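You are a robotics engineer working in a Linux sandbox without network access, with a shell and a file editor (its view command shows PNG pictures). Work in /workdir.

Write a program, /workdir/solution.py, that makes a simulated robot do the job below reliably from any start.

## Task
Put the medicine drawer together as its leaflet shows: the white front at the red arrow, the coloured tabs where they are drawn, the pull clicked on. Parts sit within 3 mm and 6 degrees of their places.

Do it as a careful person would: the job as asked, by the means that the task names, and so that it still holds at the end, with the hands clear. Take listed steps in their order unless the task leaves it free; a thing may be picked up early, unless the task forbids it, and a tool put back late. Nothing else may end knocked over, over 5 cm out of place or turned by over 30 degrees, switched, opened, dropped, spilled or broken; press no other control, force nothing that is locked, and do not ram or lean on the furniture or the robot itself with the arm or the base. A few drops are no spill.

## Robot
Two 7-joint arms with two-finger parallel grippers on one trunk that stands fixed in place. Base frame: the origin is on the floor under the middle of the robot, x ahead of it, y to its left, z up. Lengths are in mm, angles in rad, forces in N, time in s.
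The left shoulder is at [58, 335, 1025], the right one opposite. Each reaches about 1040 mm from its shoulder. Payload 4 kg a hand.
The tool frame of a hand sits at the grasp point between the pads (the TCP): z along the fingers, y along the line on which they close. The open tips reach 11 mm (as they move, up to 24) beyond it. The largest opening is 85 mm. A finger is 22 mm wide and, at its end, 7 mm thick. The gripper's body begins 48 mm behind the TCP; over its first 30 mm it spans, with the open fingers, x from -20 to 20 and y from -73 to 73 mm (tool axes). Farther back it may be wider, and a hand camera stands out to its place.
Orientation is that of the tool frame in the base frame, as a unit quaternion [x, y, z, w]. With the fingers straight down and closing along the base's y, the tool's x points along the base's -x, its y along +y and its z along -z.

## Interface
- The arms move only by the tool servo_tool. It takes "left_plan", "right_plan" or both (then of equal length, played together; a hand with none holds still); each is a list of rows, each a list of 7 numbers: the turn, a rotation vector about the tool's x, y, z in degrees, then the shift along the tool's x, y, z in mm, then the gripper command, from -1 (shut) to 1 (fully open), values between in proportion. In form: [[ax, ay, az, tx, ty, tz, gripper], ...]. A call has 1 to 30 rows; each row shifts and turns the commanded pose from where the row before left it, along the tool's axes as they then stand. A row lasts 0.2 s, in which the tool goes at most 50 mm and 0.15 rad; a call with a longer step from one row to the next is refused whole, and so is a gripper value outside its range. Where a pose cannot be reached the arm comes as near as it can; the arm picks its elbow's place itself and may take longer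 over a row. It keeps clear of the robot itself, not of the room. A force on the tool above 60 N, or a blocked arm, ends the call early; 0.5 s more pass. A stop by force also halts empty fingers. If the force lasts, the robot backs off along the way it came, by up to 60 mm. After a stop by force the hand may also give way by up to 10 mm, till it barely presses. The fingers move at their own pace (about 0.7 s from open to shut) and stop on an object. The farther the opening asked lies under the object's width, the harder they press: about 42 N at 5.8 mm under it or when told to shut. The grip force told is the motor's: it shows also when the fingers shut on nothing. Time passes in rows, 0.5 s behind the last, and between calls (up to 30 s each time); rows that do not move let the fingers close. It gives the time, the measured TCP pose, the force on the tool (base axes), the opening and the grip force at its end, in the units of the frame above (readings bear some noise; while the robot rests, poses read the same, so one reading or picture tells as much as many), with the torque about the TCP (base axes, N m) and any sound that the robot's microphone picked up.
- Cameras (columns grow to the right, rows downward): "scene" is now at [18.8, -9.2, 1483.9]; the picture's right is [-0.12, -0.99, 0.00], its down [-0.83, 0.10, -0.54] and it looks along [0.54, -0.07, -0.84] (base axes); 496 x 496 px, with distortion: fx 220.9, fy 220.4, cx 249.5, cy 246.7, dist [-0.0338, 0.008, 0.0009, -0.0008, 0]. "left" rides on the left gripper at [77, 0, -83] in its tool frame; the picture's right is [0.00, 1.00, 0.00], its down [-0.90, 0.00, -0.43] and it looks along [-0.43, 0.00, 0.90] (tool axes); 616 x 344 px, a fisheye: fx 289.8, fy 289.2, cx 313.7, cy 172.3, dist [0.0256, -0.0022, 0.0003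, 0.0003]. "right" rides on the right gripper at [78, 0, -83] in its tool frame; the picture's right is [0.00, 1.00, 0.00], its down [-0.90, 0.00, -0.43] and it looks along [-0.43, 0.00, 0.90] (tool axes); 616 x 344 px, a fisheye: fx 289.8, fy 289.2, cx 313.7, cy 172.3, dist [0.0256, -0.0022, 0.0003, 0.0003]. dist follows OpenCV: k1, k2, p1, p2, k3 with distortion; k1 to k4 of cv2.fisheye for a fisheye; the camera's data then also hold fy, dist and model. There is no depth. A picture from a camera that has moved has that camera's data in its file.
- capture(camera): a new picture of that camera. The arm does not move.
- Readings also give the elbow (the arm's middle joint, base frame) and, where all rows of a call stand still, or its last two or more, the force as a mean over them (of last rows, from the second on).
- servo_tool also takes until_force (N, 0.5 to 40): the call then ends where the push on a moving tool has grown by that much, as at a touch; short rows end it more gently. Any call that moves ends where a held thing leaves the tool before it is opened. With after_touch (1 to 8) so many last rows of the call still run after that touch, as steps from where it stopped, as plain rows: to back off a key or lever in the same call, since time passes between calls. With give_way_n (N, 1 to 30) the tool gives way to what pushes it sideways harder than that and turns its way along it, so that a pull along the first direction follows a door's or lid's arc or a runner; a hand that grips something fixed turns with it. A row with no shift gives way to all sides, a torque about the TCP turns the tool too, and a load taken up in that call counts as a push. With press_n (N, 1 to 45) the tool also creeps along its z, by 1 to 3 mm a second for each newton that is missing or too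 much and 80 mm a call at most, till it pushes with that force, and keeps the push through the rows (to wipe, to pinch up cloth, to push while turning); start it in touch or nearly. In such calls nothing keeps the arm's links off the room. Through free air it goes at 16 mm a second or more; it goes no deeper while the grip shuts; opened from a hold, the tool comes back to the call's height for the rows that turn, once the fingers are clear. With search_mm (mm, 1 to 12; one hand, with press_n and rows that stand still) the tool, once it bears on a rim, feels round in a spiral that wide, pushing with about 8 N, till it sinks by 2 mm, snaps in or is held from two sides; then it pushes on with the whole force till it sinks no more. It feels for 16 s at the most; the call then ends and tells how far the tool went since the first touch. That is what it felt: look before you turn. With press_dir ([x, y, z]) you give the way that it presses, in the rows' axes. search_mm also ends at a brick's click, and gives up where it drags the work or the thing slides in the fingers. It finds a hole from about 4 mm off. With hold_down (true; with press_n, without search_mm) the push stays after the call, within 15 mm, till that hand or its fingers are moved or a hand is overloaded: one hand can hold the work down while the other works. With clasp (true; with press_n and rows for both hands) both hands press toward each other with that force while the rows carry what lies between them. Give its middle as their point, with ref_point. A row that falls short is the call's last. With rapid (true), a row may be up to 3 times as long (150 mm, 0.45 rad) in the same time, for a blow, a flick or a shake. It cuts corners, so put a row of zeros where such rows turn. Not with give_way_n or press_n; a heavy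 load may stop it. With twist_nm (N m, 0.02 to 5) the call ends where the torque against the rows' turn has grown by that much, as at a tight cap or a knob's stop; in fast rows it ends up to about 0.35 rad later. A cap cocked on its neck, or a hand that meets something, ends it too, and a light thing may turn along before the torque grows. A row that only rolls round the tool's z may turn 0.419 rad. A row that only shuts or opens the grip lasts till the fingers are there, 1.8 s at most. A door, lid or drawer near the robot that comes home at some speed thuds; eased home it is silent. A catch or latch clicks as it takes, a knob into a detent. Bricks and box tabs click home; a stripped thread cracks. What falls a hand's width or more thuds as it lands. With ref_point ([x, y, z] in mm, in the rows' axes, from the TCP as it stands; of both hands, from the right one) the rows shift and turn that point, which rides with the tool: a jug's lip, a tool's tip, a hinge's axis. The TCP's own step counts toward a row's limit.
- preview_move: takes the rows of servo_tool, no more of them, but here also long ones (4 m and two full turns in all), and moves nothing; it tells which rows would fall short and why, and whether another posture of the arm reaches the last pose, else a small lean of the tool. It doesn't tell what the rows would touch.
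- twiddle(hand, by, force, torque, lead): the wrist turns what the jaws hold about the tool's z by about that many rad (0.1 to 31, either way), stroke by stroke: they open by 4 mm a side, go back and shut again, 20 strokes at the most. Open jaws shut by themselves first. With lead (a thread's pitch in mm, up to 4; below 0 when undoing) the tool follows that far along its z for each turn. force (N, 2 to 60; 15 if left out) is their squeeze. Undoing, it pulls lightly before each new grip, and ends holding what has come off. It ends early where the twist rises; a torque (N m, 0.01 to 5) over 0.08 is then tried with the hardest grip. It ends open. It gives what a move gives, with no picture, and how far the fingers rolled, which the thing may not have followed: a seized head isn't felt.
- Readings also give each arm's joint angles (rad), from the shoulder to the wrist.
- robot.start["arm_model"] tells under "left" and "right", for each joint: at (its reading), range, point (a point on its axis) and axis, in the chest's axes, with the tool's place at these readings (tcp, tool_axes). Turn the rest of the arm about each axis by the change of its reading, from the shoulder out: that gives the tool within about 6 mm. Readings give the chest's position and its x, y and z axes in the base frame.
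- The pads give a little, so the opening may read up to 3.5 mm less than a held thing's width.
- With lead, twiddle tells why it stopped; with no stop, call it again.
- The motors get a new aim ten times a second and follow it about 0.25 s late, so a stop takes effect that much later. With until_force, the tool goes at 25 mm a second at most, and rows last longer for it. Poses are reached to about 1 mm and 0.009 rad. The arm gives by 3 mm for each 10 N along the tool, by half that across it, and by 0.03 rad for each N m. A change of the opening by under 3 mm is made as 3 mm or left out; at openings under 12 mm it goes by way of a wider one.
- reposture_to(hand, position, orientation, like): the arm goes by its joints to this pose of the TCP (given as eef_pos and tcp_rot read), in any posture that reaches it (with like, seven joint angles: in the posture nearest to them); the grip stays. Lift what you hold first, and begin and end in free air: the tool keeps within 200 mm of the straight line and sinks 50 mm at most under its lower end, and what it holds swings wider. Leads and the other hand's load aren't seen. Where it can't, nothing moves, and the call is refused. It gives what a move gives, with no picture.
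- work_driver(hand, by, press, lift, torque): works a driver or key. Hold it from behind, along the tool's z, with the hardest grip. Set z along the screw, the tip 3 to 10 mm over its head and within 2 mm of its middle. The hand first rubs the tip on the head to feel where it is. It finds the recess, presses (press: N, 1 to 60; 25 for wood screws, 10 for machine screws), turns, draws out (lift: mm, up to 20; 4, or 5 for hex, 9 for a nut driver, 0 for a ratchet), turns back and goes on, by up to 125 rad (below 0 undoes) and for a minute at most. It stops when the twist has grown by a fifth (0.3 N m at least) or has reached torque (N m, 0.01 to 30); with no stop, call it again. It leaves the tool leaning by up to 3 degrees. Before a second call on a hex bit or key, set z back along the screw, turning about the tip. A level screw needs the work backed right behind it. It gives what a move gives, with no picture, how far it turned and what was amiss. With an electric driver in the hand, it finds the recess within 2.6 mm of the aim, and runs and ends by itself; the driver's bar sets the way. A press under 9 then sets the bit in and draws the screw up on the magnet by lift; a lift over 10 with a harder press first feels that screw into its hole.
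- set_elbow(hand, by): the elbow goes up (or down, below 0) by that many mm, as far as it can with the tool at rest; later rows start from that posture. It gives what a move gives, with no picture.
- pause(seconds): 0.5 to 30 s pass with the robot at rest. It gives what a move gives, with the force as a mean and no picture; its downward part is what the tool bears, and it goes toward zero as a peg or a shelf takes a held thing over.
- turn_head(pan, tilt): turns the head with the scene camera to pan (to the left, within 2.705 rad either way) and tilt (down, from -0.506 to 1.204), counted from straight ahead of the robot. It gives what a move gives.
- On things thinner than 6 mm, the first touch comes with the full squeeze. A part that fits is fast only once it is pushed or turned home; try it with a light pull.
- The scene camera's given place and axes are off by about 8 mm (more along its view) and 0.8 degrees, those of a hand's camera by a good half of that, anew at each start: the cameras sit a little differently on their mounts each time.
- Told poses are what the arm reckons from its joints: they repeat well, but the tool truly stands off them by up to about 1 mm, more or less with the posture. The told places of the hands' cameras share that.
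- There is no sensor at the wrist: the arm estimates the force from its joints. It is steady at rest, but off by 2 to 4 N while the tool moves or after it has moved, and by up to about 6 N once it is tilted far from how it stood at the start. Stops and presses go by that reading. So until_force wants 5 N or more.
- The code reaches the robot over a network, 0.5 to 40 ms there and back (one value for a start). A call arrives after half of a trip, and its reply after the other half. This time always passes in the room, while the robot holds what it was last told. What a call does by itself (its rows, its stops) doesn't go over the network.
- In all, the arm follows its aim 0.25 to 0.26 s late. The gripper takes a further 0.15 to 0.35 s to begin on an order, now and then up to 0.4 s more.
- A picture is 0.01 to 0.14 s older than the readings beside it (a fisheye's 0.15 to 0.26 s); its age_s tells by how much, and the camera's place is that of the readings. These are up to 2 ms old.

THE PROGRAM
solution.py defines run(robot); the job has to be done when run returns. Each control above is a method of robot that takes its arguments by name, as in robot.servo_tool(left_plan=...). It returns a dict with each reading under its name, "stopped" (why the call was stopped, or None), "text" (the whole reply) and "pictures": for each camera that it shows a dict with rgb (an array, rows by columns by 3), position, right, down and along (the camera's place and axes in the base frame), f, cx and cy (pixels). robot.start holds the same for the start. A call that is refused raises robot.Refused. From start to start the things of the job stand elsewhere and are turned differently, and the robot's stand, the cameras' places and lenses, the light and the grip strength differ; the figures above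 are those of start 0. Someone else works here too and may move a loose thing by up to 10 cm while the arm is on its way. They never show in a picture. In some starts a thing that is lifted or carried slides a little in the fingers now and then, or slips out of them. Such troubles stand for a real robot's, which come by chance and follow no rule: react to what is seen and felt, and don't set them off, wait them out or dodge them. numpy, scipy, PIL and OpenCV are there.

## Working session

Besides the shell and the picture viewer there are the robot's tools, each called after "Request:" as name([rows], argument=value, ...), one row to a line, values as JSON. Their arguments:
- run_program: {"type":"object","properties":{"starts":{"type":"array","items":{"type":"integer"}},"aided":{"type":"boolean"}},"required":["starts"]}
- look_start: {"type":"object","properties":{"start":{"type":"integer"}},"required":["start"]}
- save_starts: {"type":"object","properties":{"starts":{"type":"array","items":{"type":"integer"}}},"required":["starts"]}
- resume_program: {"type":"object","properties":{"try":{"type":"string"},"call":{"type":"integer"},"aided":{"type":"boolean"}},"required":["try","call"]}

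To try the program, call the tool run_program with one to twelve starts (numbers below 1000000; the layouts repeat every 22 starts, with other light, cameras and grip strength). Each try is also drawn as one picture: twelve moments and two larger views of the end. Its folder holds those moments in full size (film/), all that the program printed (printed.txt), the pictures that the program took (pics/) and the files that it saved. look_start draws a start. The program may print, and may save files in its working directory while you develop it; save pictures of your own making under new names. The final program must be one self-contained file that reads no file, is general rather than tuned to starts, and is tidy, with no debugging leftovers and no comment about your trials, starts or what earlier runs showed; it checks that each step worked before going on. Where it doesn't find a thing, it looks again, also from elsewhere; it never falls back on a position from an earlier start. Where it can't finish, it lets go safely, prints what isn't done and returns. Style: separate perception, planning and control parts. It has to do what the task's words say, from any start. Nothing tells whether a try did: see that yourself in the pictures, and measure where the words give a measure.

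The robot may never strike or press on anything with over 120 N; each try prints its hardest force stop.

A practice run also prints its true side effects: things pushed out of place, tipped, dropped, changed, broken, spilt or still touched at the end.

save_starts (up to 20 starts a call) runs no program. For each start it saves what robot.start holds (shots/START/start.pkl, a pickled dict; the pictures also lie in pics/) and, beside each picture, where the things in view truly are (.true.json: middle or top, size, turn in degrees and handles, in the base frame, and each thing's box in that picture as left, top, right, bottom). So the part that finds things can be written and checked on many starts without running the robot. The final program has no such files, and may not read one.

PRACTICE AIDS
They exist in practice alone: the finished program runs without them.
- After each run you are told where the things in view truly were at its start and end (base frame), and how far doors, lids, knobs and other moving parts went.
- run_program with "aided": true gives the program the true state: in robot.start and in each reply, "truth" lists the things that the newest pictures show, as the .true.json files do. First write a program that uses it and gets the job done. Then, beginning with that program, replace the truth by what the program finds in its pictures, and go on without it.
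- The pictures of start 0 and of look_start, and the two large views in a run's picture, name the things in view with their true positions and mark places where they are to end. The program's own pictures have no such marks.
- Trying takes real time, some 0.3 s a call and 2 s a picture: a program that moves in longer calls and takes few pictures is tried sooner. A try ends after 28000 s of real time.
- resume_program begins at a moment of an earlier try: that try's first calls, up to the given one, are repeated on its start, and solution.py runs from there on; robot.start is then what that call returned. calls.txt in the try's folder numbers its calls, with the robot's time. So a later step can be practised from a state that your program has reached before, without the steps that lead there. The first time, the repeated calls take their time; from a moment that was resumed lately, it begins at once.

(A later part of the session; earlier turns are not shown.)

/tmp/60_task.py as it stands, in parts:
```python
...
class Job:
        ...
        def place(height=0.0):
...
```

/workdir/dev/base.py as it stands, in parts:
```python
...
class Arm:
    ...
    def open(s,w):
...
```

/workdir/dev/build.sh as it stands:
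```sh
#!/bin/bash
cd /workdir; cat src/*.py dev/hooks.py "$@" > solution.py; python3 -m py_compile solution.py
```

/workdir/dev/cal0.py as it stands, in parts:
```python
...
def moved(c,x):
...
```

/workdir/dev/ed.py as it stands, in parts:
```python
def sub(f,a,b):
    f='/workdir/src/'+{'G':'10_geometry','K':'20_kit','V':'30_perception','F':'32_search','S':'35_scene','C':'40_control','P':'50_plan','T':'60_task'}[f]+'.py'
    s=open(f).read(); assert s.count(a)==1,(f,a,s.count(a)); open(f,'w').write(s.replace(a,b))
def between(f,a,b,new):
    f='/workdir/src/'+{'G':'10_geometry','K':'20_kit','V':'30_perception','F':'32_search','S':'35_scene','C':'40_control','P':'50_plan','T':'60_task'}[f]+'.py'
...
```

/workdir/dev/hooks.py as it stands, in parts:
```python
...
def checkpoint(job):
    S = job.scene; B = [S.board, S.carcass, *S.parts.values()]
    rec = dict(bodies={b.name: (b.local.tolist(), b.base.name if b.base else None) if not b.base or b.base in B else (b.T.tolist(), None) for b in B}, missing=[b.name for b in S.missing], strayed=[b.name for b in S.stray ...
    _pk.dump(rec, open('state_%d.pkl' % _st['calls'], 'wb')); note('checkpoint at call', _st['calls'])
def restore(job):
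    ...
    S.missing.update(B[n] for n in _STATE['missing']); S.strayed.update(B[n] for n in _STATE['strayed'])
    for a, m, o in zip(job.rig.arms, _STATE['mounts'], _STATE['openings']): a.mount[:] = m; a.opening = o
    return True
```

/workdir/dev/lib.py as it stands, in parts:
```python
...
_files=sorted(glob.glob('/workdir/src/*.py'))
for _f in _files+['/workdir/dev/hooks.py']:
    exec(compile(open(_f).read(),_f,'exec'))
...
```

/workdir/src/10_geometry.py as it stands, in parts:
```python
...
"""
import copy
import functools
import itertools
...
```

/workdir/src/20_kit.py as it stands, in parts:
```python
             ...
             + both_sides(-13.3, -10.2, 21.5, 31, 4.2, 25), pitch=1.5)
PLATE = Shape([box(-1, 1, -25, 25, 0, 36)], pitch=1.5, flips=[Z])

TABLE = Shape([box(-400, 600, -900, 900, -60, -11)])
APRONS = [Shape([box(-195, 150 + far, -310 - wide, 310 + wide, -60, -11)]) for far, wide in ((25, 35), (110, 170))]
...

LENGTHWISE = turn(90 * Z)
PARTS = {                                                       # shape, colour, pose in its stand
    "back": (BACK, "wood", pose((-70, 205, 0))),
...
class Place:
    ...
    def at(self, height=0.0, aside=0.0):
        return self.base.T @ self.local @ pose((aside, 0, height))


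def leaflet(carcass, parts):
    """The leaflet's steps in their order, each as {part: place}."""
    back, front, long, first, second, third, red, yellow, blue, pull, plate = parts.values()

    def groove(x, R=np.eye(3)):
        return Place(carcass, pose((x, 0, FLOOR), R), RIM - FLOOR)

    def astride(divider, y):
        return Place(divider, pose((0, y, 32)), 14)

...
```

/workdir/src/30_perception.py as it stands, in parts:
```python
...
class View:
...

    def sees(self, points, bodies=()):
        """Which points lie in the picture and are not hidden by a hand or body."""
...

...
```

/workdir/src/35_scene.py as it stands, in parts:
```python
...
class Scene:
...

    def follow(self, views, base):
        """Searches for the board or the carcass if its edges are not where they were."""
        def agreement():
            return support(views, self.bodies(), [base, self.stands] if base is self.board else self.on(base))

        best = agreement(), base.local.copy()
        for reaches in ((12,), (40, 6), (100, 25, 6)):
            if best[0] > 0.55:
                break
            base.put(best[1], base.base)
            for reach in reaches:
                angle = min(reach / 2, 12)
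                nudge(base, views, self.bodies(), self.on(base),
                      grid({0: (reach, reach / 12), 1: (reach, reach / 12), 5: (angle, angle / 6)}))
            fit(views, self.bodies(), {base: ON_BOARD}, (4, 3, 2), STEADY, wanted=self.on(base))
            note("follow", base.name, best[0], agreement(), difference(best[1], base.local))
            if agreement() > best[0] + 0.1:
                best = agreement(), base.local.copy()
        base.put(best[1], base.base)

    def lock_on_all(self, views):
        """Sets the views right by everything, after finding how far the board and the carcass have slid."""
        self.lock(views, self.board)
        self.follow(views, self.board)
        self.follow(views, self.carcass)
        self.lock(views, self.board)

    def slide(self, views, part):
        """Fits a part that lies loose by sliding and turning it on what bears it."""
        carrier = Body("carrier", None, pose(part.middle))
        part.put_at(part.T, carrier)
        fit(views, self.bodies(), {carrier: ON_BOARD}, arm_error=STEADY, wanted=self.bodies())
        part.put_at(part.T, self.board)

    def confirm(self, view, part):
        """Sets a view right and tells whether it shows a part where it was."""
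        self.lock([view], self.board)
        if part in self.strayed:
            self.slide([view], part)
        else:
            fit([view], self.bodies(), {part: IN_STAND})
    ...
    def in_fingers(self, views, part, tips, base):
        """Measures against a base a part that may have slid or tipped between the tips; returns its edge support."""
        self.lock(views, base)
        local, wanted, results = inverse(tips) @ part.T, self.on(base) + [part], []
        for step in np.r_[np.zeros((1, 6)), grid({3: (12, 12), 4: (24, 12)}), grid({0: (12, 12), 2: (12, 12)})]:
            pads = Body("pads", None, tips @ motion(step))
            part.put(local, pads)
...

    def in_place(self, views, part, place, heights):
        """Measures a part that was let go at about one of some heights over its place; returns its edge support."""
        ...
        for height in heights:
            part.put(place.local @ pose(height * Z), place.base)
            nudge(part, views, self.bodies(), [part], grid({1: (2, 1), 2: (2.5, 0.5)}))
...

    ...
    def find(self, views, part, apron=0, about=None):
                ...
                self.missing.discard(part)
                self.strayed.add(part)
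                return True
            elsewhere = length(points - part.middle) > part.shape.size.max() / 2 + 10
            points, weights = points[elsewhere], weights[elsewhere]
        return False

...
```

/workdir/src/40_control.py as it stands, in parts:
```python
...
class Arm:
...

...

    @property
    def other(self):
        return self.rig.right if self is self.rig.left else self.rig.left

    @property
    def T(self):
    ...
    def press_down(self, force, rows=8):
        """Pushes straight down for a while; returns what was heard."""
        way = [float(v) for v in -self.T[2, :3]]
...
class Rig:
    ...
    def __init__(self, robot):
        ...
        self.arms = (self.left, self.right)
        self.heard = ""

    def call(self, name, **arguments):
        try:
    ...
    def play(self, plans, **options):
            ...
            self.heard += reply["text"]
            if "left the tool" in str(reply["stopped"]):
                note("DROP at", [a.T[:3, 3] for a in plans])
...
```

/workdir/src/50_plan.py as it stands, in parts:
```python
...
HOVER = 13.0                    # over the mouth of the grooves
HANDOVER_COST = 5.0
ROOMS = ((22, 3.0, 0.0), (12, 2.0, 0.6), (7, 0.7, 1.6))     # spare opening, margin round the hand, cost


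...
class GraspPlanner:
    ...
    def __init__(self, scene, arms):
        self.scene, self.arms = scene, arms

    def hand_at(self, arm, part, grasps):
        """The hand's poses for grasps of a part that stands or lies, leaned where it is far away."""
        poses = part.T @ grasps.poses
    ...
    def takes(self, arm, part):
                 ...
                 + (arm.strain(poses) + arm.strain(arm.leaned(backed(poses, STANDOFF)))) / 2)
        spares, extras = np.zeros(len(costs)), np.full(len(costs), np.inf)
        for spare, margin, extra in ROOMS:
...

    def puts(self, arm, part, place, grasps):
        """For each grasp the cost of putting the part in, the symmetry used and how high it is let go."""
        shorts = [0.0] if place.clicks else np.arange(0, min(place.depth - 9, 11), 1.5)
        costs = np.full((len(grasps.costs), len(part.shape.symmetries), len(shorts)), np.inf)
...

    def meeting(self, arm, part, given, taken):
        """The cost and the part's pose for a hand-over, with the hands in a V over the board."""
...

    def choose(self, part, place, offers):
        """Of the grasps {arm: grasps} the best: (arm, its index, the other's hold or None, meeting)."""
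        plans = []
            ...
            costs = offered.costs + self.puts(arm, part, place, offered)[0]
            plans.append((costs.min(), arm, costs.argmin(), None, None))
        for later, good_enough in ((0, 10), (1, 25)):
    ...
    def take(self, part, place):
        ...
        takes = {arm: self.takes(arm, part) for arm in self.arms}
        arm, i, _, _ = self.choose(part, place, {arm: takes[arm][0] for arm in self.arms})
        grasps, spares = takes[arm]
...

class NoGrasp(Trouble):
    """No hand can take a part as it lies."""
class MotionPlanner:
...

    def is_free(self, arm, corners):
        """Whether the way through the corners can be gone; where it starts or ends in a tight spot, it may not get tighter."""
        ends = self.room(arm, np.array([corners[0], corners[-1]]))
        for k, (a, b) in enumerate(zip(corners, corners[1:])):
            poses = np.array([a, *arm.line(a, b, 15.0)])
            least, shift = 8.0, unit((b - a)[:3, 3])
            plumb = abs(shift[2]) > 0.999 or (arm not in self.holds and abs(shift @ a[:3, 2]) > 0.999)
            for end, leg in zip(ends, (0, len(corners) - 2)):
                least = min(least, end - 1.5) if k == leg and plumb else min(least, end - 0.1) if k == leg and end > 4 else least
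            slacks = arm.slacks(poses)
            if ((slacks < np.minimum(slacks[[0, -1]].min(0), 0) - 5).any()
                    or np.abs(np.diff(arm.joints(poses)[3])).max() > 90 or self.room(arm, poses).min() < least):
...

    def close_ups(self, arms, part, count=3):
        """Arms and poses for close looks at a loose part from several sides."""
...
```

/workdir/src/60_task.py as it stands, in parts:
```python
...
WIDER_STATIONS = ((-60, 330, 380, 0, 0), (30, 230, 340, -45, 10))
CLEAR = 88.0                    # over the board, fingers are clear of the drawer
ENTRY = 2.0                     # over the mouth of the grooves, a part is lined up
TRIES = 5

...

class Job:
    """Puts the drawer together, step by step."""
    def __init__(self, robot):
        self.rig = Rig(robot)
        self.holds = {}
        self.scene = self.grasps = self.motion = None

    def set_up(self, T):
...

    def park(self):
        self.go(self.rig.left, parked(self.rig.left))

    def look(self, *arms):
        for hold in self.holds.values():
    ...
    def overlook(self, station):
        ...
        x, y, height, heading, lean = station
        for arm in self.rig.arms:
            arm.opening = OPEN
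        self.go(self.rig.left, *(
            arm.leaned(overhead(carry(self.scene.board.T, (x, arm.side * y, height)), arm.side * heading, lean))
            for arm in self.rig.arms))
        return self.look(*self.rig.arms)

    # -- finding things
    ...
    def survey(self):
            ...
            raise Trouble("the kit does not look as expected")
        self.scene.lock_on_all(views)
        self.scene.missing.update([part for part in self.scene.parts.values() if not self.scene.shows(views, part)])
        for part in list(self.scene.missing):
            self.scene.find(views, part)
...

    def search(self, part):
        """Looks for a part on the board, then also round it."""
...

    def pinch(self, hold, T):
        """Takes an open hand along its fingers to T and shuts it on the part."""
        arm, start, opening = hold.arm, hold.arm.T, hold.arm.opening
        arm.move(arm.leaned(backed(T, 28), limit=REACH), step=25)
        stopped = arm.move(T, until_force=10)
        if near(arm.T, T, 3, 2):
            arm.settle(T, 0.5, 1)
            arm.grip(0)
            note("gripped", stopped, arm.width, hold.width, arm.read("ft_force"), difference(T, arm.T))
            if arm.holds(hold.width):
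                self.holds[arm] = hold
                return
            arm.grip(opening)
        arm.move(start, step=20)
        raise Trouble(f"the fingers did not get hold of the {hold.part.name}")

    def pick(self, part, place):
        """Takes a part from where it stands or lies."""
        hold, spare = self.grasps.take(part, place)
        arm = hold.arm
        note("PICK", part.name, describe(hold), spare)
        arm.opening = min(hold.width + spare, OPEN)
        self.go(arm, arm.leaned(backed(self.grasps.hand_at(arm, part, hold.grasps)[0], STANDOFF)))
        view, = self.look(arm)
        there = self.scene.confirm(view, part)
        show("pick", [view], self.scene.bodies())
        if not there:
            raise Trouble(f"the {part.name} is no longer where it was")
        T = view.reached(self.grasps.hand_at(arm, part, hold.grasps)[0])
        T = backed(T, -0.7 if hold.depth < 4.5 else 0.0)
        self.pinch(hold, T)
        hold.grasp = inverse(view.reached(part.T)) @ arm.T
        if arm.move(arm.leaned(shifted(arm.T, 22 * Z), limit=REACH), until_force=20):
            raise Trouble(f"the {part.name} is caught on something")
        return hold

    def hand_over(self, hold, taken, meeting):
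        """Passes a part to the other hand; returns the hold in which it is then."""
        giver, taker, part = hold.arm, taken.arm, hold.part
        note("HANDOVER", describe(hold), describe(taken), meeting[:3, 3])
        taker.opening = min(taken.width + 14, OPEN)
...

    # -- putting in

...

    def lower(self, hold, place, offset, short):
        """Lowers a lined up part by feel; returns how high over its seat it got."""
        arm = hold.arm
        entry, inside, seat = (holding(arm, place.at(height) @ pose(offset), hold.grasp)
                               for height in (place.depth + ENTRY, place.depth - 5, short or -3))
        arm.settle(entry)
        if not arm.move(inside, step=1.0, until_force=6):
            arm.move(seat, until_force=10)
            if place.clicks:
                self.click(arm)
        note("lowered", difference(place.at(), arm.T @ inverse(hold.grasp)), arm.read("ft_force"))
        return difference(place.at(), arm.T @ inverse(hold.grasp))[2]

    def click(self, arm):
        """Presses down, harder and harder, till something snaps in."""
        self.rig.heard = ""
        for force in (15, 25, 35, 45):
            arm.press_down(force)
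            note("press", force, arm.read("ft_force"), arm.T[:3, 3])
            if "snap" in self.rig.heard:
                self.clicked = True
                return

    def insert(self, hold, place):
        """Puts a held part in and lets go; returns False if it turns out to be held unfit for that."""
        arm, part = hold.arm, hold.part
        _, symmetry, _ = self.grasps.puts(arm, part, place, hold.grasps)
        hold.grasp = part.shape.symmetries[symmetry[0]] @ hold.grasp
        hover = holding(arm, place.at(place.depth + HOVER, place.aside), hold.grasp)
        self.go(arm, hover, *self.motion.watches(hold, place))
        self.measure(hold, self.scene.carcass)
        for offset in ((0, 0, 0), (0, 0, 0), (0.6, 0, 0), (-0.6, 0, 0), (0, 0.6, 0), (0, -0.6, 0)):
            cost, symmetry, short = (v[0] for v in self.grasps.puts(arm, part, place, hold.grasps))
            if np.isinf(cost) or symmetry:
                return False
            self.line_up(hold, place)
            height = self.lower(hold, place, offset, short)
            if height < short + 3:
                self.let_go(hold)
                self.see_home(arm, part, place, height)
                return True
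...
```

View /workdir/pics/a.png

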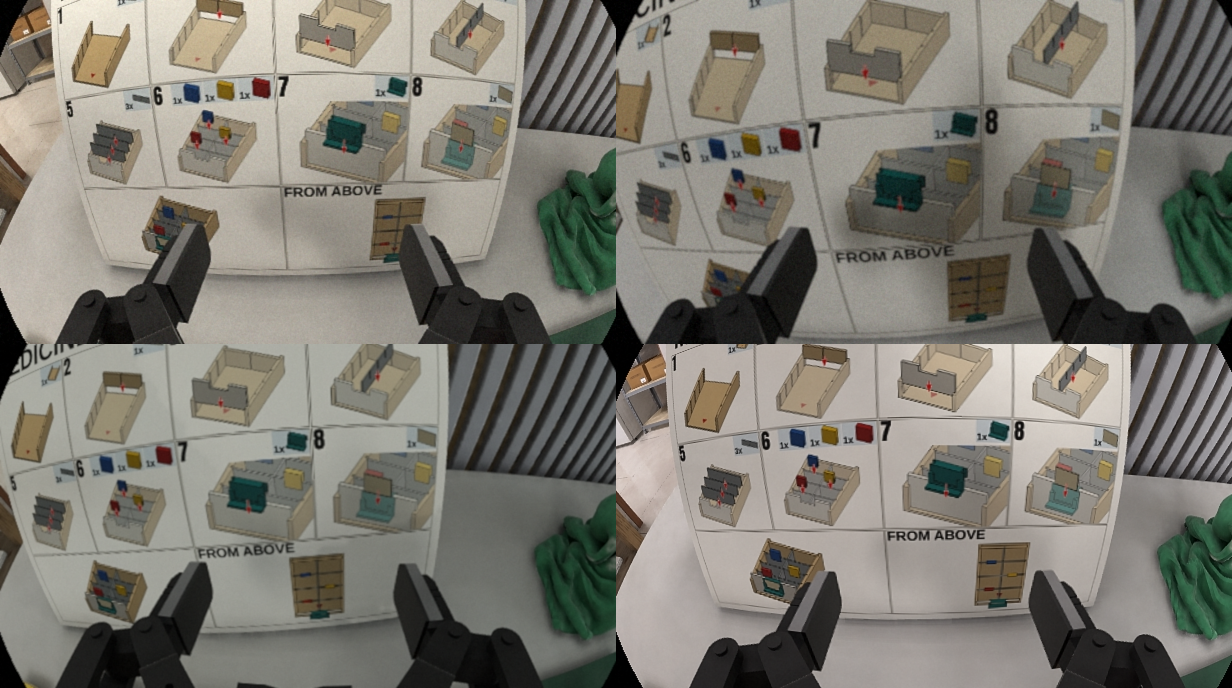

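```bash
cd /workdir && cp -r src old/src_ctx4 && cd dev && python3 - <<'E'
from ed import *
# ---- geometry
sub('G','import copy\n','import contextlib\n')
# ---- kit
sub('K','''PLATE = Shape([box(-1, 1, -25, 25, 0, 36)], pitch=1.5, flips=[Z])
''','''PLATE = Shape([box(-1, 1, -25, 25, 0, 36)], pitch=1.5, flips=[Z])
LETTERING = grid({0: (1.1, 2.2), 1: (15, 1), 2: (1.5, 1)})[:, :3] + 22.5 * Z    # on both faces of the plate
''')
sub('K','''        return self.base.T @ self.local @ pose((aside, 0, height))
''','''        return self.base.T @ self.local @ pose((aside, 0, height))

    def miss(self, part):
        """The step from the seat to a part's pose, whichever way round the part may sit."""
        steps = difference(self.at(), part.T @ np.array(part.shape.symmetries))
        return steps[length(steps[:, 3:]).argmin()]

    def has(self, part):
        """Whether a part is in its grooves, at any height."""
        step = self.miss(part)
        return length(step[:2]) < 2.4 and -3 < step[2] < self.depth - 4 and length(step[3:]) < 5
''')
between('K','def leaflet(',None,'''def leaflet(carcass, parts, drawn):
    """The leaflet's steps in their order, each as {part: place}; its plan has the tabs {colour: (x, y)}."""
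    back, front, long, first, second, third, *tabs, pull, plate = parts.values()
    dividers = {50: first, 0: second, -50: third}

    def groove(x, R=np.eye(3)):
        return Place(carcass, pose((x, 0, FLOOR), R), RIM - FLOOR)

    def astride(x, y):
        return Place(dividers[x], pose((0, y, 32)), 14)

    return [{back: groove(100)},
            {front: groove(-100)},
            {long: groove(0, LENGTHWISE)},
            {divider: groove(x) for x, divider in dividers.items()},
            {tab: astride(*drawn[tab.colour]) for tab in tabs},
            {pull: Place(front, pose((0, 0, 30.6)), 18, clicks=True)},
            {plate: Place(pull, pose((-8.75, 0, 4.2)), 21, aside=-4)}]


''')
# ---- scene
between('S','    def follow(self','    def slide(self','''    def follow(self, views, base):
        """Searches for the board or the carcass if its edges are not where they were; tells if it has moved."""
        def agreement():
            return support(views, self.bodies(), [base, self.stands] if base is self.board else self.on(base))

        best = first = agreement(), base.local.copy()
        for reaches in ((12,), (40, 6), (100, 25, 6)):
            if best[0] > 0.55:
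                break
            base.put(best[1], base.base)
            for reach in reaches:
                angle = min(reach / 2, 12)
                nudge(base, views, self.bodies(), self.on(base),
                      grid({0: (reach, reach / 12), 1: (reach, reach / 12), 5: (angle, angle / 6)}))
            fit(views, self.bodies(), {base: ON_BOARD}, (4, 3, 2), STEADY, wanted=self.on(base))
            note("follow", base.name, best[0], agreement(), difference(best[1], base.local))
            if agreement() > best[0] + 0.1:
                best = agreement(), base.local.copy()
        base.put(best[1], base.base)
        return best is not first

    def lock_on_all(self, views):
        """Sets the views right by everything, after finding how far the board and the carcass have slid."""
        self.lock(views, self.board)
        self.follow(views, self.board)
        self.follow(views, self.carcass)
        self.lock(views, self.board)

    def face_arrow(self, views):
        """Turns the carcass's frame so that its front is the end with the red arrow."""
        patch = grid({0: (22, 1), 1: (12, 1)})[:, :3] + (-80, 0, FLOOR + 0.1)
        redness = []
        for T in (self.carcass.T, self.carcass.T @ CARCASS.flip(180 * Z)):
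            points = carry(T, patch)
            shades = [tints(view.colours(points))[view.sees(points, self.bodies()), 0] for view in views]
            redness.append(max(shade.max() - np.median(shade) if len(shade) else 0 for shade in shades))
        note("arrow", redness)
        if redness[1] > redness[0]:
            self.carcass.put(self.carcass.local @ CARCASS.flip(180 * Z), self.board)

    def turn_upright(self, views, plate):
        """Turns the name plate's frame over if its lettering shows in the lower half."""
        over, darker = PLATE.flip(180 * X), 0.0
        upper, lower = carry(plate.T, LETTERING), carry(plate.T @ over, LETTERING)
        for view in views:
            seen = view.sees(upper, self.bodies()) & view.sees(lower, self.bodies())
            facing = unit(view.T[:3, 3] - plate.middle) @ plate.T[:3, 0]
            darker += facing ** 2 * (tints(view.colours(lower)) - tints(view.colours(upper)))[seen, 2].sum()
        note("lettering", darker)
        if darker < 0:
            plate.put(plate.local @ over, plate.base)

''')
sub('S','''        self.lock(views, base)
        local, wanted''','''        self.lock(views, base)
        if self.follow(views, base):
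            self.lock(views, base)
        local, wanted''')
sub('S','''                self.strayed.add(part)
                return True''','''                self.strayed.add(part)
                if part.shape is PLATE:
                    self.turn_upright(views, part)
                return True''')
sub('V','''    def sees(self, points, bodies=()):''','''    def colours(self, points):
        return self.sample(self.project(points)[None])[0]

    def sees(self, points, bodies=()):''')
# ---- control
sub('C','''        self.heard = ""

    def call''','''        self.holds = {}         # {arm: hold} for the arms that carry a part
        self.heard = ""

    def call''')
sub('C','''            if "left the tool" in str(reply["stopped"]):''','''            if any(f"({arm.name} hand): the held thing left" in reply["text"] for arm in self.holds):''')
sub('C','''        """Pushes straight down for a while; returns what was heard."""''','''        """Pushes straight down for a while."""''')
# ---- plan
sub('P','''        self.scene, self.arms = scene, arms

    def hand_at''','''        self.scene, self.arms = scene, arms
        self.tried = []             # (part, pose of the hand) of the takes so far

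    def hand_at''')
sub('P','''        spares, extras = np.zeros''','''        costs += sum(4.0 * near(poses, T, 8, 20) for other, T in self.tried if other is part)
        spares, extras = np.zeros''')
between('P','    def meeting(self','    def choose(self','''    def meetings(self, arm, part, given, taken, spots):
        """The part's poses for a hand-over at spots over the board, with the hands in a V, and their costs."""
        up, across = -unit(given[:3, 2] + taken[:3, 2]), arm.side * unit(taken[:3, 2] - given[:3, 2])
        R = turn(grid({3: (30, 15), 4: (45, 15), 5: (60, 15)})[:, 3:]) @ np.array([np.cross(across, up), across, up])
        poses = pose(carry(self.scene.board.T, spots)[:, None], R) @ pose(-part.shape.middle)
        costs = np.where(arm.from_other(poses @ given, poses @ taken) > 40, 0.0, np.inf)
        for hand, T in ((arm, poses @ given), (arm.other, poses @ taken)):
            costs += hand.strain(T) + hand.strain(backed(T, STANDOFF)) + (angle_between(T[..., :3, 2], -Z) / 75) ** 4
        return poses, costs / 2

    def meeting(self, hold, taken):
        """The part's pose for a hand-over: low and near by, rather over a wing of the board than over the drawer."""
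        part, obstacles = hold.part, self.scene.obstacles(hold.part)
        poses, costs = self.meetings(hold.arm, part, hold.grasp, taken.grasp, MEETING_SPOTS)
        way = length(carry(self.scene.board.T, MEETING_SPOTS) - hold.arm.T[:3, 3])
        costs += (way / 250 + MEETING_SPOTS[:, 2] / 60 + 4 * (MEETING_SPOTS[:, 1] == 0))[:, None]
        poses = poses.reshape(-1, 4, 4)[np.argsort(costs, axis=None)[:np.isfinite(costs).sum()]]
        for boxes, local in ((part.shape.boxes, np.eye(4)), (hand_boxes(hold.width, 11, 0, STANDOFF), hold.grasp),
                             (hand_boxes(taken.width, 14, 0, STANDOFF), taken.grasp)):
            poses = poses[clearance(boxes, poses @ local, obstacles) > 18]
        if not len(poses):
            raise Trouble(f"there is no room to hand the {part.name} over")
        return poses[0]

    def handover(self, arm, part, offered, onward):
        """The best of the offered grasps to hand over from: (cost, its index, the other's hold)."""
        index, best = offered.cheapest(60), (np.inf, None, None)
        costs = (offered.costs[index, None] + tightness(between_hands(offered[index], onward), 2.5)
                 + onward.costs + HANDOVER_COST)
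        for pair in np.argsort(costs, axis=None)[:150]:
            i, j = np.unravel_index(pair, costs.shape)
            if costs[i, j] >= best[0]:
                break
            _, more = self.meetings(arm, part, offered.poses[index[i]], onward.poses[j], MEETING_SPOTS[:1])
            if costs[i, j] + more.min() < best[0]:
                best = costs[i, j] + more.min(), index[i], Hold(arm.other, part, onward.poses[j], onward.widths[j])
        return best

''')
sub('P','''(arm, its index, the other's hold or None, meeting)."""''','''(arm, its index, the other's hold or None)."""''')
sub('P','costs.argmin(), None, None))','costs.argmin(), None))')
between('P','        arm, i, _, _ = self.choose','class NoGrasp','''        arm, i, _ = self.choose(part, place, {arm: takes[arm][0] for arm in self.arms})
        grasps, spares = takes[arm]
        self.tried.append((part, part.T @ grasps.poses[i]))
        return Hold(arm, part, grasps.poses[i], grasps.widths[i]), spares[i]

    def push(self, part, place):
        """The hold in which shut fingers stand just over the middle of a part's top."""
        above = (part.shape.high[2] + 3) * Z
        above = above + (3 - cast(part.shape.boxes, above + 3 * Y, -Z[None])) * Z
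        heading, tilt = (v.reshape(-1, 1) for v in np.meshgrid(np.arange(0, 360, 90), (-15, 0, 15, 30)))
        poses = backed(pose(above + np.abs(tilt) / 5 * Z, hand_axes(heading, tilt)), tip_reach(0))
        pushes = Grasps(poses, np.zeros(len(poses)), np.abs(tilt[:, 0]) / 10)
        costs = np.array([pushes.costs + self.puts(arm, part, place, pushes, [0.0])[0] for arm in self.arms])
        if np.isinf(costs.min()):
            raise Trouble(f"there is no way to push the {part.name} down")
        k, i = np.unravel_index(costs.argmin(), costs.shape)
        return Hold(self.arms[k], part, poses[i], 0.0)


''')
sub('P','''    def puts(self, arm, part, place, grasps):''','''    def puts(self, arm, part, place, grasps, shorts=None):''')
sub('P','''        shorts = [0.0] if place.clicks else np.arange(0, min(place.depth - 9, 11), 1.5)''','''        shorts = shorts or ([0.0] if place.clicks else np.arange(0, min(place.depth - 9, 11), 1.5))''')
sub('P','''HANDOVER_COST = 5.0
''','''HANDOVER_COST = 5.0
MEETING_SPOTS = np.array([(-60, 0, 190), *itertools.product((-40, 10), (-190, 190), (80, 115, 150, 190))], float)
''')
between('P','    def is_free(self','            slacks = arm.slacks(poses)','''    def is_free(self, arm, corners):
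        """Whether the way through the corners can be gone; it may not get tighter than a tight end is."""
        ends = self.room(arm, np.array([corners[0], corners[-1]]))
        for k, (a, b) in enumerate(zip(corners, corners[1:])):
            poses = np.array([a, *arm.line(a, b, 15.0)])
            least, shift = 8.0, unit((b - a)[:3, 3])
            straight = abs(shift[2]) > 0.999 or (arm not in self.holds and abs(shift @ a[:3, 2]) > 0.999)
            for end, leg in zip(ends, (0, len(corners) - 2)):
                if k == leg and (straight or end > 4):
                    least = min(least, end - (1.5 if straight else 0.1))
''')
# ---- task
sub('T','''CLEAR = 88.0 ''','''CLEAR = 88.0 ''')
between('T','TRIES = 5','class Job','''TRIES = 6


''')
sub('T','''        self.holds = {}
        self.scene = self.grasps = self.motion = None
''','''        self.holds = self.rig.holds
        self.scene = self.grasps = self.motion = self.drawn = None
        self.done = set()
''')
sub('T','''        self.scene.lock_on_all(views)
        self.scene.missing.update(''','''        self.scene.lock_on_all(views)
        self.scene.face_arrow(views)
        self.scene.missing.update(''')
sub('T','''    def search(self, part):''','''    def read_leaflet(self):
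        """Reads from the leaflet behind the board where the tabs go."""
        arm = self.rig.left
        self.go(arm, arm.leaned(overhead(carry(self.scene.board.T, (110, 75, 215)), 0, 40)))
        view, = self.look(arm)
        show("leaflet", [view], self.scene.bodies())
        self.drawn = {"red": (-50, 36), "yellow": (0, -36), "blue": (50, 36)}

    def search(self, part):''')
between('T','    def pinch(self','    # -- putting in','''    def pinch(self, hold, T):
        """Takes an open hand along its fingers to T and shuts it; tells whether it has the part."""
        arm, start, opening = hold.arm, hold.arm.T, hold.arm.opening
        arm.move(arm.leaned(backed(T, 28), limit=REACH), step=25)
        arm.move(T, until_force=10)
        note("reached", difference(T, arm.T), arm.read("ft_force"))
        if near(arm.T, T, 3, 2):
            arm.settle(T, 0.5, 1)
            arm.grip(0)
            note("gripped", arm.width, hold.width, arm.read("ft_force"), difference(T, arm.T))
            if arm.holds(hold.width):
                self.holds[arm] = hold
                return True
            arm.grip(opening)
        arm.move(start, step=20)
        return False

    def pick(self, part, place):
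        """Takes a part from where it stands or lies."""
        hold, spare = self.grasps.take(part, place)
        arm = hold.arm
        note("PICK", part.name, describe(hold), spare)
        arm.opening = min(hold.width + spare, OPEN)
        self.go(arm, arm.leaned(backed(self.grasps.hand_at(arm, part, hold.grasps)[0], STANDOFF)))
        view, = self.look(arm)
        there = self.scene.confirm(view, part)
        show("pick", [view], self.scene.bodies())
        if not there:
            raise Trouble(f"the {part.name} is no longer where it was")
        T = view.reached(self.grasps.hand_at(arm, part, hold.grasps)[0])
        if not self.pinch(hold, backed(T, -0.7 if hold.depth < 4.5 else 0.0)):
            raise Trouble(f"the fingers did not get hold of the {part.name}")
        hold.grasp = inverse(view.reached(part.T)) @ arm.T
        if arm.move(arm.leaned(shifted(arm.T, 22 * Z), limit=REACH), until_force=20):
            raise Trouble(f"the {part.name} is caught on something")
        return hold

    def hand_over(self, hold, taken):
        """Passes a part to the other hand; returns the hold in which it is then."""
        giver, taker, part = hold.arm, taken.arm, hold.part
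        meeting = self.grasps.meeting(hold, taken)
        note("HANDOVER", describe(hold), describe(taken), carry(inverse(self.scene.board.T) @ meeting, part.shape.middle))
        taker.opening = min(taken.width + 14, OPEN)
        self.go(giver, meeting @ hold.grasp, backed(meeting @ taken.grasp, STANDOFF))
        views = self.measure(hold, self.scene.board)
        if (not near(part.T, meeting, 12, 8) or between_hands(hold.grasps, taken.grasps)[0, 0] < 1.5
                or not self.pinch(taken, views[1].reached(part.T @ taken.grasp))):
            return hold
        del self.holds[giver]
        giver.grip(hold.width + 11)
        giver.move(backed(giver.T, STANDOFF), step=20)
        return taken

    def let_go(self, hold):
        del self.holds[hold.arm]
        hold.arm.grip(hold.width + 11)
        self.rise(hold.arm)

    def lay_down(self, hold):
        """Lowers a part that is still held onto a free spot of the board, and lets go."""
        arm = hold.arm
        with contextlib.suppress(Trouble):
            if arm.holds(hold.width):
                self.go(arm, shifted(self.motion.free_spot(hold), 20 * Z))
        with contextlib.suppress(Trouble):
            if arm.holds(hold.width):
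                arm.move(shifted(arm.T, (self.scene.level - arm.T[2, 3]) * Z), until_force=6)
        self.let_go(hold)

''')
between('T','    def lower(self',None,'''    def lower(self, hold, place, offset, short):
        """Lowers a lined up part by feel; returns how high over its seat it got."""
        arm, self.rig.heard = hold.arm, ""
        entry, inside, seat = (holding(arm, place.at(height) @ pose(offset), hold.grasp)
                               for height in (place.depth + ENTRY, place.depth - 5, short or -3))
        arm.settle(entry)
        if not arm.move(inside, step=1.0, until_force=6):
            arm.move(seat, until_force=10)
            if place.clicks:
                self.press(arm, place)
        note("lowered", difference(place.at(), arm.T @ inverse(hold.grasp)), arm.read("ft_force"))
        return difference(place.at(), arm.T @ inverse(hold.grasp))[2]

    def press(self, arm, place):
        """Presses a part home; one that has yet to click is pressed harder and harder till it does."""
        for force in (15, 25, 35, 45):
            arm.press_down(force)
            note("press", force, arm.read("ft_force"), arm.T[:3, 3])
            if not place.clicks or self.rig.has_clicked:
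                return

    def insert(self, hold, place):
        """Puts a held part in and lets go; returns False if it turns out to be held unfit for that."""
        arm, part = hold.arm, hold.part
        _, symmetry, _ = self.grasps.puts(arm, part, place, hold.grasps)
        hold.grasp = part.shape.symmetries[symmetry[0]] @ hold.grasp
        hover = holding(arm, place.at(place.depth + HOVER, place.aside), hold.grasp)
        self.go(arm, hover, *self.motion.watches(hold, place))
        self.measure(hold, self.scene.carcass)
        for offset in ((0, 0, 0), (0, 0, 0), (0.6, 0, 0), (-0.6, 0, 0), (0, 0.6, 0), (0, -0.6, 0)):
            cost, symmetry, short = (v[0] for v in self.grasps.puts(arm, part, place, hold.grasps))
            if np.isinf(cost) or symmetry:
                return False
            self.line_up(hold, place)
            height = self.lower(hold, place, offset, short)
            if height < short + 3:
                part.put(place.local @ pose(max(height, 0) * Z), place.base)
                self.let_go(hold)
                return True
            arm.move(holding(arm, place.at(place.depth + ENTRY + 2) @ pose(offset), hold.grasp), step=15)
        raise Trouble(f"the {part.name} does not go in")

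    def push_down(self, part, place):
        """Pushes a part that is in its grooves home with the shut fingers."""
        push = self.grasps.push(part, place)
        arm, T = push.arm, holding(push.arm, place.at(place.miss(part)[2]), push.grasp)
        note("PUSH", describe(push))
        arm.opening = 0
        self.go(arm, arm.leaned(shifted(T, HOVER * Z), limit=REACH), *self.motion.watches(push, place))
        arm.move(T, step=2, until_force=10)
        self.press(arm, place)
        arm.move(arm.leaned(shifted(T, 2 * HOVER * Z), limit=REACH), step=20, rest=2)

    def see_home(self, part, place, push_first):
        """Looks at a part in its grooves and pushes it down while it stands high; tells whether it sits."""
        for push, tolerance in ((push_first, 1.3), (True, 1.8), (True, 2.5)):
            if push:
                self.push_down(part, place)
            views = self.look(*self.rig.arms)
            edges = self.scene.in_place(views, part, place)
            note("SEATED", part.name, edges, place.miss(part))
            show("done", views, self.scene.bodies())
            if edges < 0.35 or not place.has(part):
                return False
            if place.miss(part)[2] < tolerance:
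                return True
        return False

    # -- the whole

    def bring(self, part, place):
        """Takes a part and puts it in, by way of the other hand if need be."""
        hold = self.pick(part, place)
        for _ in range(6):
            _, _, taken = self.grasps.choose(part, place, {hold.arm: hold.grasps})
            if taken:
                hold = self.hand_over(hold, taken)
            elif self.insert(hold, place):
                return
        raise Trouble(f"the {part.name} could not be brought into a good hold")

    def fit_in(self, part, place):
        """Finds a part and sees it into its place."""
        if part in self.scene.missing:
            self.search(part)
        if part in self.scene.strayed:
            self.inspect(part)
        if place.has(part) and self.see_home(part, place, True):
            return
        self.bring(part, place)
        if not self.see_home(part, place, place.clicks and not self.rig.has_clicked):
            raise Trouble(f"the {part.name} does not sit in its place")

    def do_step(self, step):
        """Puts in the parts {part: place} of one step; one that can't be taken as it lies waits for the others."""
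        waiting = [(part, 1) for part in step if part not in self.done]
        while waiting:
            part, count = waiting.pop(0)
            try:
                self.fit_in(part, step[part])
                self.done.add(part)
            except Trouble as trouble:
                print(f"Try {count} for the {part.name}: {trouble}.")
                note("TROUBLE", trouble)
                self.scene.missing.add(part)
                for hold in list(self.holds.values()):
                    self.lay_down(hold)
                if count == TRIES:
                    raise
                waiting.insert(len(waiting) if isinstance(trouble, NoGrasp) else 0, (part, count + 1))
            checkpoint(self)

    def check(self):
        """Looks the drawer over; a part that has left its place counts as not done."""
        views = [view for station in STATIONS for view in self.overlook(station)]
        self.scene.lock_on_all(views)
        show("check", views, self.scene.bodies())
        for part in [part for part in self.scene.parts.values() if not self.scene.shows(views, part)]:
            note("CHECK FAILED", part.name)

    def assemble(self):
        for step in leaflet(self.scene.carcass, self.scene.parts, self.drawn):
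            self.do_step(step)
        self.check()


def run(robot):
    job = Job(robot)
    try:
        if not restore(job): job.survey()
        if not job.drawn: job.read_leaflet()
        job.assemble()
        print("The drawer is put together.")
    except Trouble as trouble:
        done = {part.name for part in job.done}
        print(f"Not finished: {trouble}. Not in place: {', '.join(name for name in PARTS if name not in done)}.")
    with contextlib.suppress(Trouble):
        job.park()
''')
sub('C','''    def call(self, name, **arguments):''','''    @property
    def has_clicked(self):
        return "snap" in self.heard

    def call(self, name, **arguments):''')
between('S','    def in_place(self','            part.put(place.local @ pose(height * Z)','''    def in_place(self, views, part, place):
        """Measures a part that may have sunk in its grooves; returns its edge support."""
        results, heights = [], np.arange(0, max(place.miss(part)[2], 0) + 2.5, 4)
        self.lock(views, self.carcass, part)
        for height in heights:
''')
sub('T','''    def park(self):
        self.go(self.rig.left, parked(self.rig.left))
''','''    def park(self):
        if self.scene:
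            self.go(self.rig.left, parked(self.rig.left))
''')
sub('T','''        for arm in self.rig.arms:
            arm.reposture(parked(arm))
''','''        for arm in self.rig.arms:
            try:
                arm.reposture(parked(arm))
            except Trouble:
                note("REPOSTURE REFUSED")
                arm.move(parked(arm))
''')
E
python3 - <<'E'
s=open('/workdir/dev/hooks.py').read()
s=s.replace("missing=[b.name for b in S.missing],","missing=[b.name for b in S.missing], done=[b.name for b in job.done], drawn=job.drawn,")
s=s.replace("    for a, m, o in zip(job.rig","    job.done.update(B[n] for n in _STATE.get('done', [n for n in S.parts if B[n].base not in (None, S.board)])); job.drawn = _STATE.get('drawn')\n    for a, m, o in zip(job.rig")
open('/workdir/dev/hooks.py','w').write(s)
E
cat t7.py
```

```text
from sim import *
import sys
for b in [int(a) for a in sys.argv[1:]] or (70,20,-30,-80):
    rig,S,pl=world(b); G=GraspPlanner(S,rig.arms); holds={}; M=MotionPlanner(S,holds); L,R=rig.arms
    def go(arm,T,*Os):
        for k,O in enumerate(Os or [parked(arm.other)]):
            r=M.together(arm,T,O)
            if r: setarm(arm,T,arm.opening); setarm(arm.other,O,arm.other.opening); return '%d%s'%(len(r[arm]),'!'*k)
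        print('FAIL'); setarm(arm,T); setarm(arm.other,O); return 'FAIL'
    print(b,[go(L,*(a.leaned(overhead(carry(S.board.T,(x,a.side*y,h)),a.side*hd,ln)) for a in rig.arms)) for x,y,h,hd,ln in STATIONS+WIDER_STATIONS])
    for n,p in pl.items():
        part=S.parts[n]; t=time.time(); h,sp=G.take(part,p); a=h.arm; a.opening=h.width+sp
        T=G.hand_at(a,part,h.grasps)[0]; r1=go(a,a.leaned(backed(T,STANDOFF)))
        c,s,short=G.puts(a,part,p,h.grasps); holds[a]=h
        setarm(a,a.leaned(shifted(T,22*Z),limit=REACH),h.width)
        H=p.at(p.depth+HOVER,p.aside); r2=go(a,holding(a,H,h.grasp),*M.watches(h,p)); W=a.other.T
        print(' ',n[:8],describe(h),sp,short,'%.1f'%c[0],'eye',fmt((carry(W,CAMERA)-p.at(p.depth)[:3,3]).round()),r1,r2,'slack %.0f'%a.slacks(H@h.grasp).min(),'%.1fs'%(time.time()-t))
        holds.clear(); part.put(p.local,p.base); setarm(a,p.at(short[0])@h.grasp,h.width+11); setarm(a,M.raised(a,a.T,CLEAR))
    print(go(L,parked(L)))
```

```bash
cd /workdir/dev && python3 - <<'E'
from ed import *
between('T','                self.scene.missing.add(part)\n                for hold','            checkpoint(self)','''                untouched = isinstance(trouble, NoGrasp) and not self.holds
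                waiting.insert(len(waiting) if untouched else 0, (part, count + 1))
                if not untouched:
                    self.scene.missing.add(part)
                for hold in list(self.holds.values()):
                    self.lay_down(hold)
                if count == TRIES:
                    raise
''')
s=open('t7.py').read()
s=s.replace("    for n,p in pl.items():","    print('leaflet',go(L,L.leaned(overhead(carry(S.board.T,(110,75,215)),0,40))),fmt(L.T[:3,3]),fmt(M.room(L,L.T)))\n    for n,p in pl.items():")
s=s.replace("    print(go(L,parked(L)))","""        try:
            q=G.push(part,p); q.arm.opening=0; T=holding(q.arm,p.at(2),q.grasp); print('      push',describe(q),go(q.arm,q.arm.leaned(shifted(T,HOVER*Z),limit=REACH),*M.watches(q,p)))
        except Trouble as e: print('   ',e)
    print(go(L,parked(L)))""")
s=s.replace("def go(","note=lambda *a:0\n    def go(").replace("from sim import *","from sim import *\nimport lib; lib.note=lambda *a:0")
open('t7.py','w').write(s)
E
python3 t7.py 70 -80 | cut -c1-150 | grep -E "push|leaflet|FAIL|way"
```

```text
FAIL
leaflet FAIL [843.39 145.00 861.06] [10.00]
FAIL
  back l w8.0 tip[0.00 14.00 39.00] z[0.00 -0.71 -0.71] x[0.00 -0.70 0.70] 12.0 [0.] 2.3 eye [-84.00 -70.00 200.00] FAIL 15 slack 2 1.3s
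      push l w0.0 tip[0.00 0.00 56.00] z[0.26 0.00 -0.97] x[1.00 0.00 0.30] 18
      push l w0.0 tip[0.00 0.00 55.00] z[0.00 0.00 -1.00] x[-0.00 -1.00 0.00] 4
      push l w0.0 tip[0.00 0.00 49.00] z[0.00 0.00 -1.00] x[-0.00 -1.00 0.00] 6
      push l w0.0 tip[0.00 0.00 52.00] z[-0.00 -0.26 -0.97] x[-0.00 -1.00 0.30] 4
      push l w0.0 tip[0.00 0.00 49.00] z[0.00 0.00 -1.00] x[-0.00 -1.00 0.00] 7
      push l w0.0 tip[0.00 0.00 49.00] z[0.00 0.00 -1.00] x[-0.00 -1.00 0.00] 4
      push l w0.0 tip[0.00 0.00 35.00] z[0.00 0.00 -1.00] x[-0.00 -1.00 0.00] 19
      push l w0.0 tip[0.00 0.00 35.00] z[0.00 0.00 -1.00] x[-0.00 -1.00 0.00] 12
      push l w0.0 tip[0.00 0.00 35.00] z[0.00 0.00 -1.00] x[-0.00 -1.00 0.00] 12
      push l w0.0 tip[0.00 0.00 42.00] z[0.00 0.00 -1.00] x[-0.00 -1.00 0.00] 4
      push l w0.0 tip[0.00 0.00 39.00] z[0.00 0.00 -1.00] x[-0.00 -1.00 0.00] 45
leaflet 16 [843.39 -5.00 861.06] [10.00]
      push r w0.0 tip[0.00 0.00 56.00] z[0.26 0.00 -0.97] x[1.00 0.00 0.30] 18
      push r w0.0 tip[0.00 0.00 55.00] z[0.00 0.00 -1.00] x[0.00 1.00 0.00] 4
      push r w0.0 tip[0.00 0.00 49.00] z[0.00 0.00 -1.00] x[-0.00 -1.00 0.00] 2
      push r w0.0 tip[0.00 0.00 52.00] z[0.00 0.26 -0.97] x[0.00 1.00 0.30] 4
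      push r w0.0 tip[0.00 0.00 49.00] z[0.00 0.00 -1.00] x[0.00 1.00 0.00] 25
      push r w0.0 tip[0.00 0.00 49.00] z[0.00 0.00 -1.00] x[0.00 1.00 0.00] 25
      push r w0.0 tip[0.00 0.00 35.00] z[0.00 0.00 -1.00] x[0.00 1.00 0.00] 4
      push r w0.0 tip[0.00 0.00 35.00] z[0.00 0.00 -1.00] x[0.00 1.00 0.00] 4
      push r w0.0 tip[0.00 0.00 38.00] z[0.00 0.26 -0.97] x[0.00 1.00 0.30] 2
      push r w0.0 tip[0.00 0.00 42.00] z[0.00 0.00 -1.00] x[0.00 1.00 0.00] 4
      push r w0.0 tip[0.00 0.00 39.00] z[0.00 0.00 -1.00] x[0.00 1.00 0.00] 2
```

```bash
cd /workdir/dev && cat > t13.py <<'E'
from sim import *
for b in (70,20,-80):
    rig,S,pl=world(b); M=MotionPlanner(S,{}); L,R=rig.arms
    for eye,hd,ln in (((110,75,215),0,40),((110,75,230),0,35),((110,130,225),-20,38),((120,180,215),-35,40),((110,260,225),-30,40)):
        x,y,h,hh,l=STATIONS[-1]
        for a in rig.arms: setarm(a,a.leaned(overhead(carry(S.board.T,(x,a.side*y,h)),a.side*hh,l)))
        T=L.leaned(overhead(carry(S.board.T,eye),hd,ln)); r=M.together(L,T,parked(R))
        print(b,eye,L.slacks(T).round(),clearance(hand_boxes(OPEN),T,S.obstacles()),r and len(r[L]))
E
python3 t13.py
```

```text
70 (110, 75, 215) [1186.  103.   -4.  150.   46.   21.] [16.97] None
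70 (110, 75, 230) [1177.  104.    6.  164.   32.   30.] [25.] None
70 (110, 130, 225) [1284.   95.  -22.  171.   25.   -9.] [13.85] 18
70 (120, 180, 215) [1049.  114.   27.  159.   37.   23.] [-0.88] 21
70 (110, 260, 225) [1118.  109.   28.  157.   39.   22.] [10.05] 16
20 (110, 75, 215) [1070.  113.    5.  150.   46.   27.] [16.97] None
20 (110, 75, 230) [1061.  113.   15.  162.   34.   37.] [25.] None
20 (110, 130, 225) [1242.   98.  -32.  173.   23.   -4.] [13.85] None
20 (120, 180, 215) [1066.  113.   19.  163.   33.   18.] [-0.88] 21
20 (110, 260, 225) [1170.  104.   19.  160.   36.   17.] [10.05] 16
-80 (110, 75, 215) [775. 137.  22. 149.  47.  40.] [16.97] None
-80 (110, 75, 230) [767. 138.  33. 156.  40.  51.] [25.] 29
-80 (110, 130, 225) [1076.  112.  -28.  178.   18.   10.] [13.85] None
-80 (120, 180, 215) [1019.  117.    4.  172.   24.    9.] [-0.88] 21
-80 (110, 260, 225) [1191.  103.    1.  167.   29.    6.] [10.05] 16
```

```bash
cd /workdir/dev && sed -i 's/for eye,hd,ln in .*/for eye,hd,ln in (((140,120,210),-20,22),((140,75,210),0,22),((130,200,210),-40,28),((110,0,230),0,25),((140,120,210),-20,27)):/' t13.py && python3 t13.py
```

```text
70 (140, 120, 210) [991. 119.  60. 223. -27.  74.] [1.18] 20
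70 (140, 75, 210) [911. 126.  51. 186.  10.  75.] [12.86] 24
70 (130, 200, 210) [852. 131.  67. 167.  29.  58.] [-7.06] 19
70 (110, 0, 230) [927. 125.  47. 173.  23.  67.] [25.] 28
70 (140, 120, 210) [1039.  115.  -10.  211.  -15.    4.] [-5.49] 23
20 (140, 120, 210) [944. 123.  87. 226. -30. 129.] [1.18] 20
20 (140, 75, 210) [804. 135.  58. 179.  17.  80.] [12.86] 23
20 (130, 200, 210) [884. 128.  63. 174.  22.  57.] [-7.06] 19
20 (110, 0, 230) [782. 137.  55. 166.  30.  73.] [25.] 23
20 (140, 120, 210) [993. 119. -36. 213. -17.  -1.] [-5.49] None
-80 (140, 120, 210) [776. 137.  77. 211. -15. 114.] [1.18] 20
-80 (140, 75, 210) [530. 158.  71. 163.  33.  90.] [12.86] 21
-80 (130, 200, 210) [870. 129.  56. 189.   7.  56.] [-7.06] 19
-80 (110, 0, 230) [440. 165.  70. 150.  46.  86.] [25.] 21
-80 (140, 120, 210) [825. 133.  19. 212. -16.  56.] [-5.49] None
```

```bash
cd /workdir/dev && python3 - <<'E'
from ed import *
sub('P','    def close_ups(self','''    def facing(self, arm, frame):
        """The best poses from which a hand's camera faces the x-y plane of a frame."""
        poses, costs, sights = self.outlooks(arm, frame[:3, 3], 205)
        return poses[np.argsort(costs + 20 * sights @ frame[:3, 2])[:5]]

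    def close_ups(self''')
between('T','        arm = self.rig.left\n        self.go(arm, arm.leaned(overhead(carry(self.scene.board.T, (110','        view, = self.look(arm)\n        show("leaflet"','''        arm, frame = self.rig.left, self.scene.board.T @ pose((258, 75, 45), LEAFLET_AXES)
        self.go(arm.other, parked(arm.other), *self.motion.facing(arm, frame))
''')
sub('K','''LENGTHWISE = turn(90 * Z)
''','''LEAFLET_AXES = turn(17 * Y) @ np.c_[-Y, Z, -X]                  # it leans back behind the board: right, up, out
LENGTHWISE = turn(90 * Z)
''')
E
cat > t13.py <<'E'
from sim import *
for b in (70,20,-30,-80):
    rig,S,pl=world(b); M=MotionPlanner(S,{}); L,R=rig.arms
    for y in (75,200,-50):
        x,yy,h,hh,l=STATIONS[-1]
        for a in rig.arms: setarm(a,a.leaned(overhead(carry(S.board.T,(x,a.side*yy,h)),a.side*hh,l)))
        F=S.board.T@pose((258,y,45),LEAFLET_AXES)
        T=M.facing(L,F)[0]; r=M.together(R,parked(R),T); e=carry(T,CAMERA)-F[:3,3]
        print(b,y,L.slacks(T).round(),clearance(hand_boxes(OPEN),T,S.obstacles()),r and len(r[L]),e.round(),angle_between(e,F[:3,2]).round(),np.round(heading_and_swing(T[:3,:3])[0]))
E
python3 t13.py
```

```text
70 75 [656. 147. 121. 163.  33.  32.] [25.] 17 [-231.    0.  168.] 19.0 -163.0
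70 200 [676. 145. 104. 153.  43.  61.] [17.65] 16 [-217.  -79.  168.] 26.0 -143.0
70 -50 [427. 166. 114. 146.  50.  45.] [25.] 17 [-231.    0.  168.] 19.0 -163.0
20 75 [581. 153. 117. 158.  38.  38.] [25.] 17 [-231.    0.  168.] 19.0 -163.0
20 200 [727. 141. 128. 168.  28.  21.] [25.] 17 [-231.    0.  168.] 19.0 -163.0
20 -50 [524. 158. 115. 167.  29.  65.] [25.] 15 [-231.    0.  168.] 19.0 -146.0
-30 75 [483. 161. 115. 151.  45.  43.] [25.] 17 [-231.    0.  168.] 19.0 -163.0
-30 200 [686. 145. 123. 165.  31.  29.] [25.] 17 [-231.    0.  168.] 19.0 -163.0
-30 -50 [392. 169. 114. 157.  39.  68.] [25.] 15 [-231.    0.  168.] 19.0 -146.0
-80 75 [366. 171. 113. 142.  54.  46.] [25.] 17 [-231.    0.  168.] 19.0 -163.0
-80 200 [621. 150. 119. 160.  36.  36.] [25.] 17 [-231.   -0.  168.] 19.0 -163.0
-80 -50 [242. 182. 113. 145.  51.  69.] [25.] 15 [-231.    0.  168.] 19.0 -146.0
```

```bash
cd /workdir/dev && python3 - <<'E'
from ed import *
sub('P','frame[:3, 3], 205)','frame[:3, 3], 150)')
E
python3 t13.py; cd ..; dev/build.sh
```

```text
70 75 [941. 123.  31. 143.  53.  58.] [16.84] 29 [-145.  -53.  171.] 35.0 -3.0
70 200 [1091.  111.   26.  148.   48.  107.] [16.7] 22 [-143. -120.  135.] 40.0 -50.0
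70 -50 [692. 144.  44. 151.  45.  89.] [25.] 26 [-145.  -53.  171.] 35.0 -25.0
20 75 [923. 125.  32. 157.  39.  79.] [25.] 26 [-145.  -53.  171.] 35.0 -25.0
20 200 [1126.  108.   20.  148.   48.   50.] [16.85] 29 [-145.  -53.  171.] 35.0 -3.0
20 -50 [713. 142.  33. 152.  44.  50.] [25.] 35 [-154.    0.  171.] 31.0 0.0
-30 75 [774. 137.  40. 153.  43.  85.] [25.] 26 [-145.  -53.  171.] 35.0 -25.0
-30 200 [1008.  118.   27.  145.   51.   55.] [16.85] 29 [-145.  -53.  171.] 35.0 -3.0
-30 -50 [684. 145.  30. 166.  30.  68.] [22.83] None [-154.    0.  171.] 31.0 -23.0
-80 75 [820. 133.  22. 143.  53.  89.] [20.4] 36 [-175.  -64.  135.] 26.0 -49.0
-80 200 [990. 119.  27. 159.  37.  76.] [25.] 26 [-145.  -53.  171.] 35.0 -25.0
-80 -50 [502. 160.  42. 163.  33.  79.] [22.83] 26 [-154.    0.  171.] 31.0 -23.0
```

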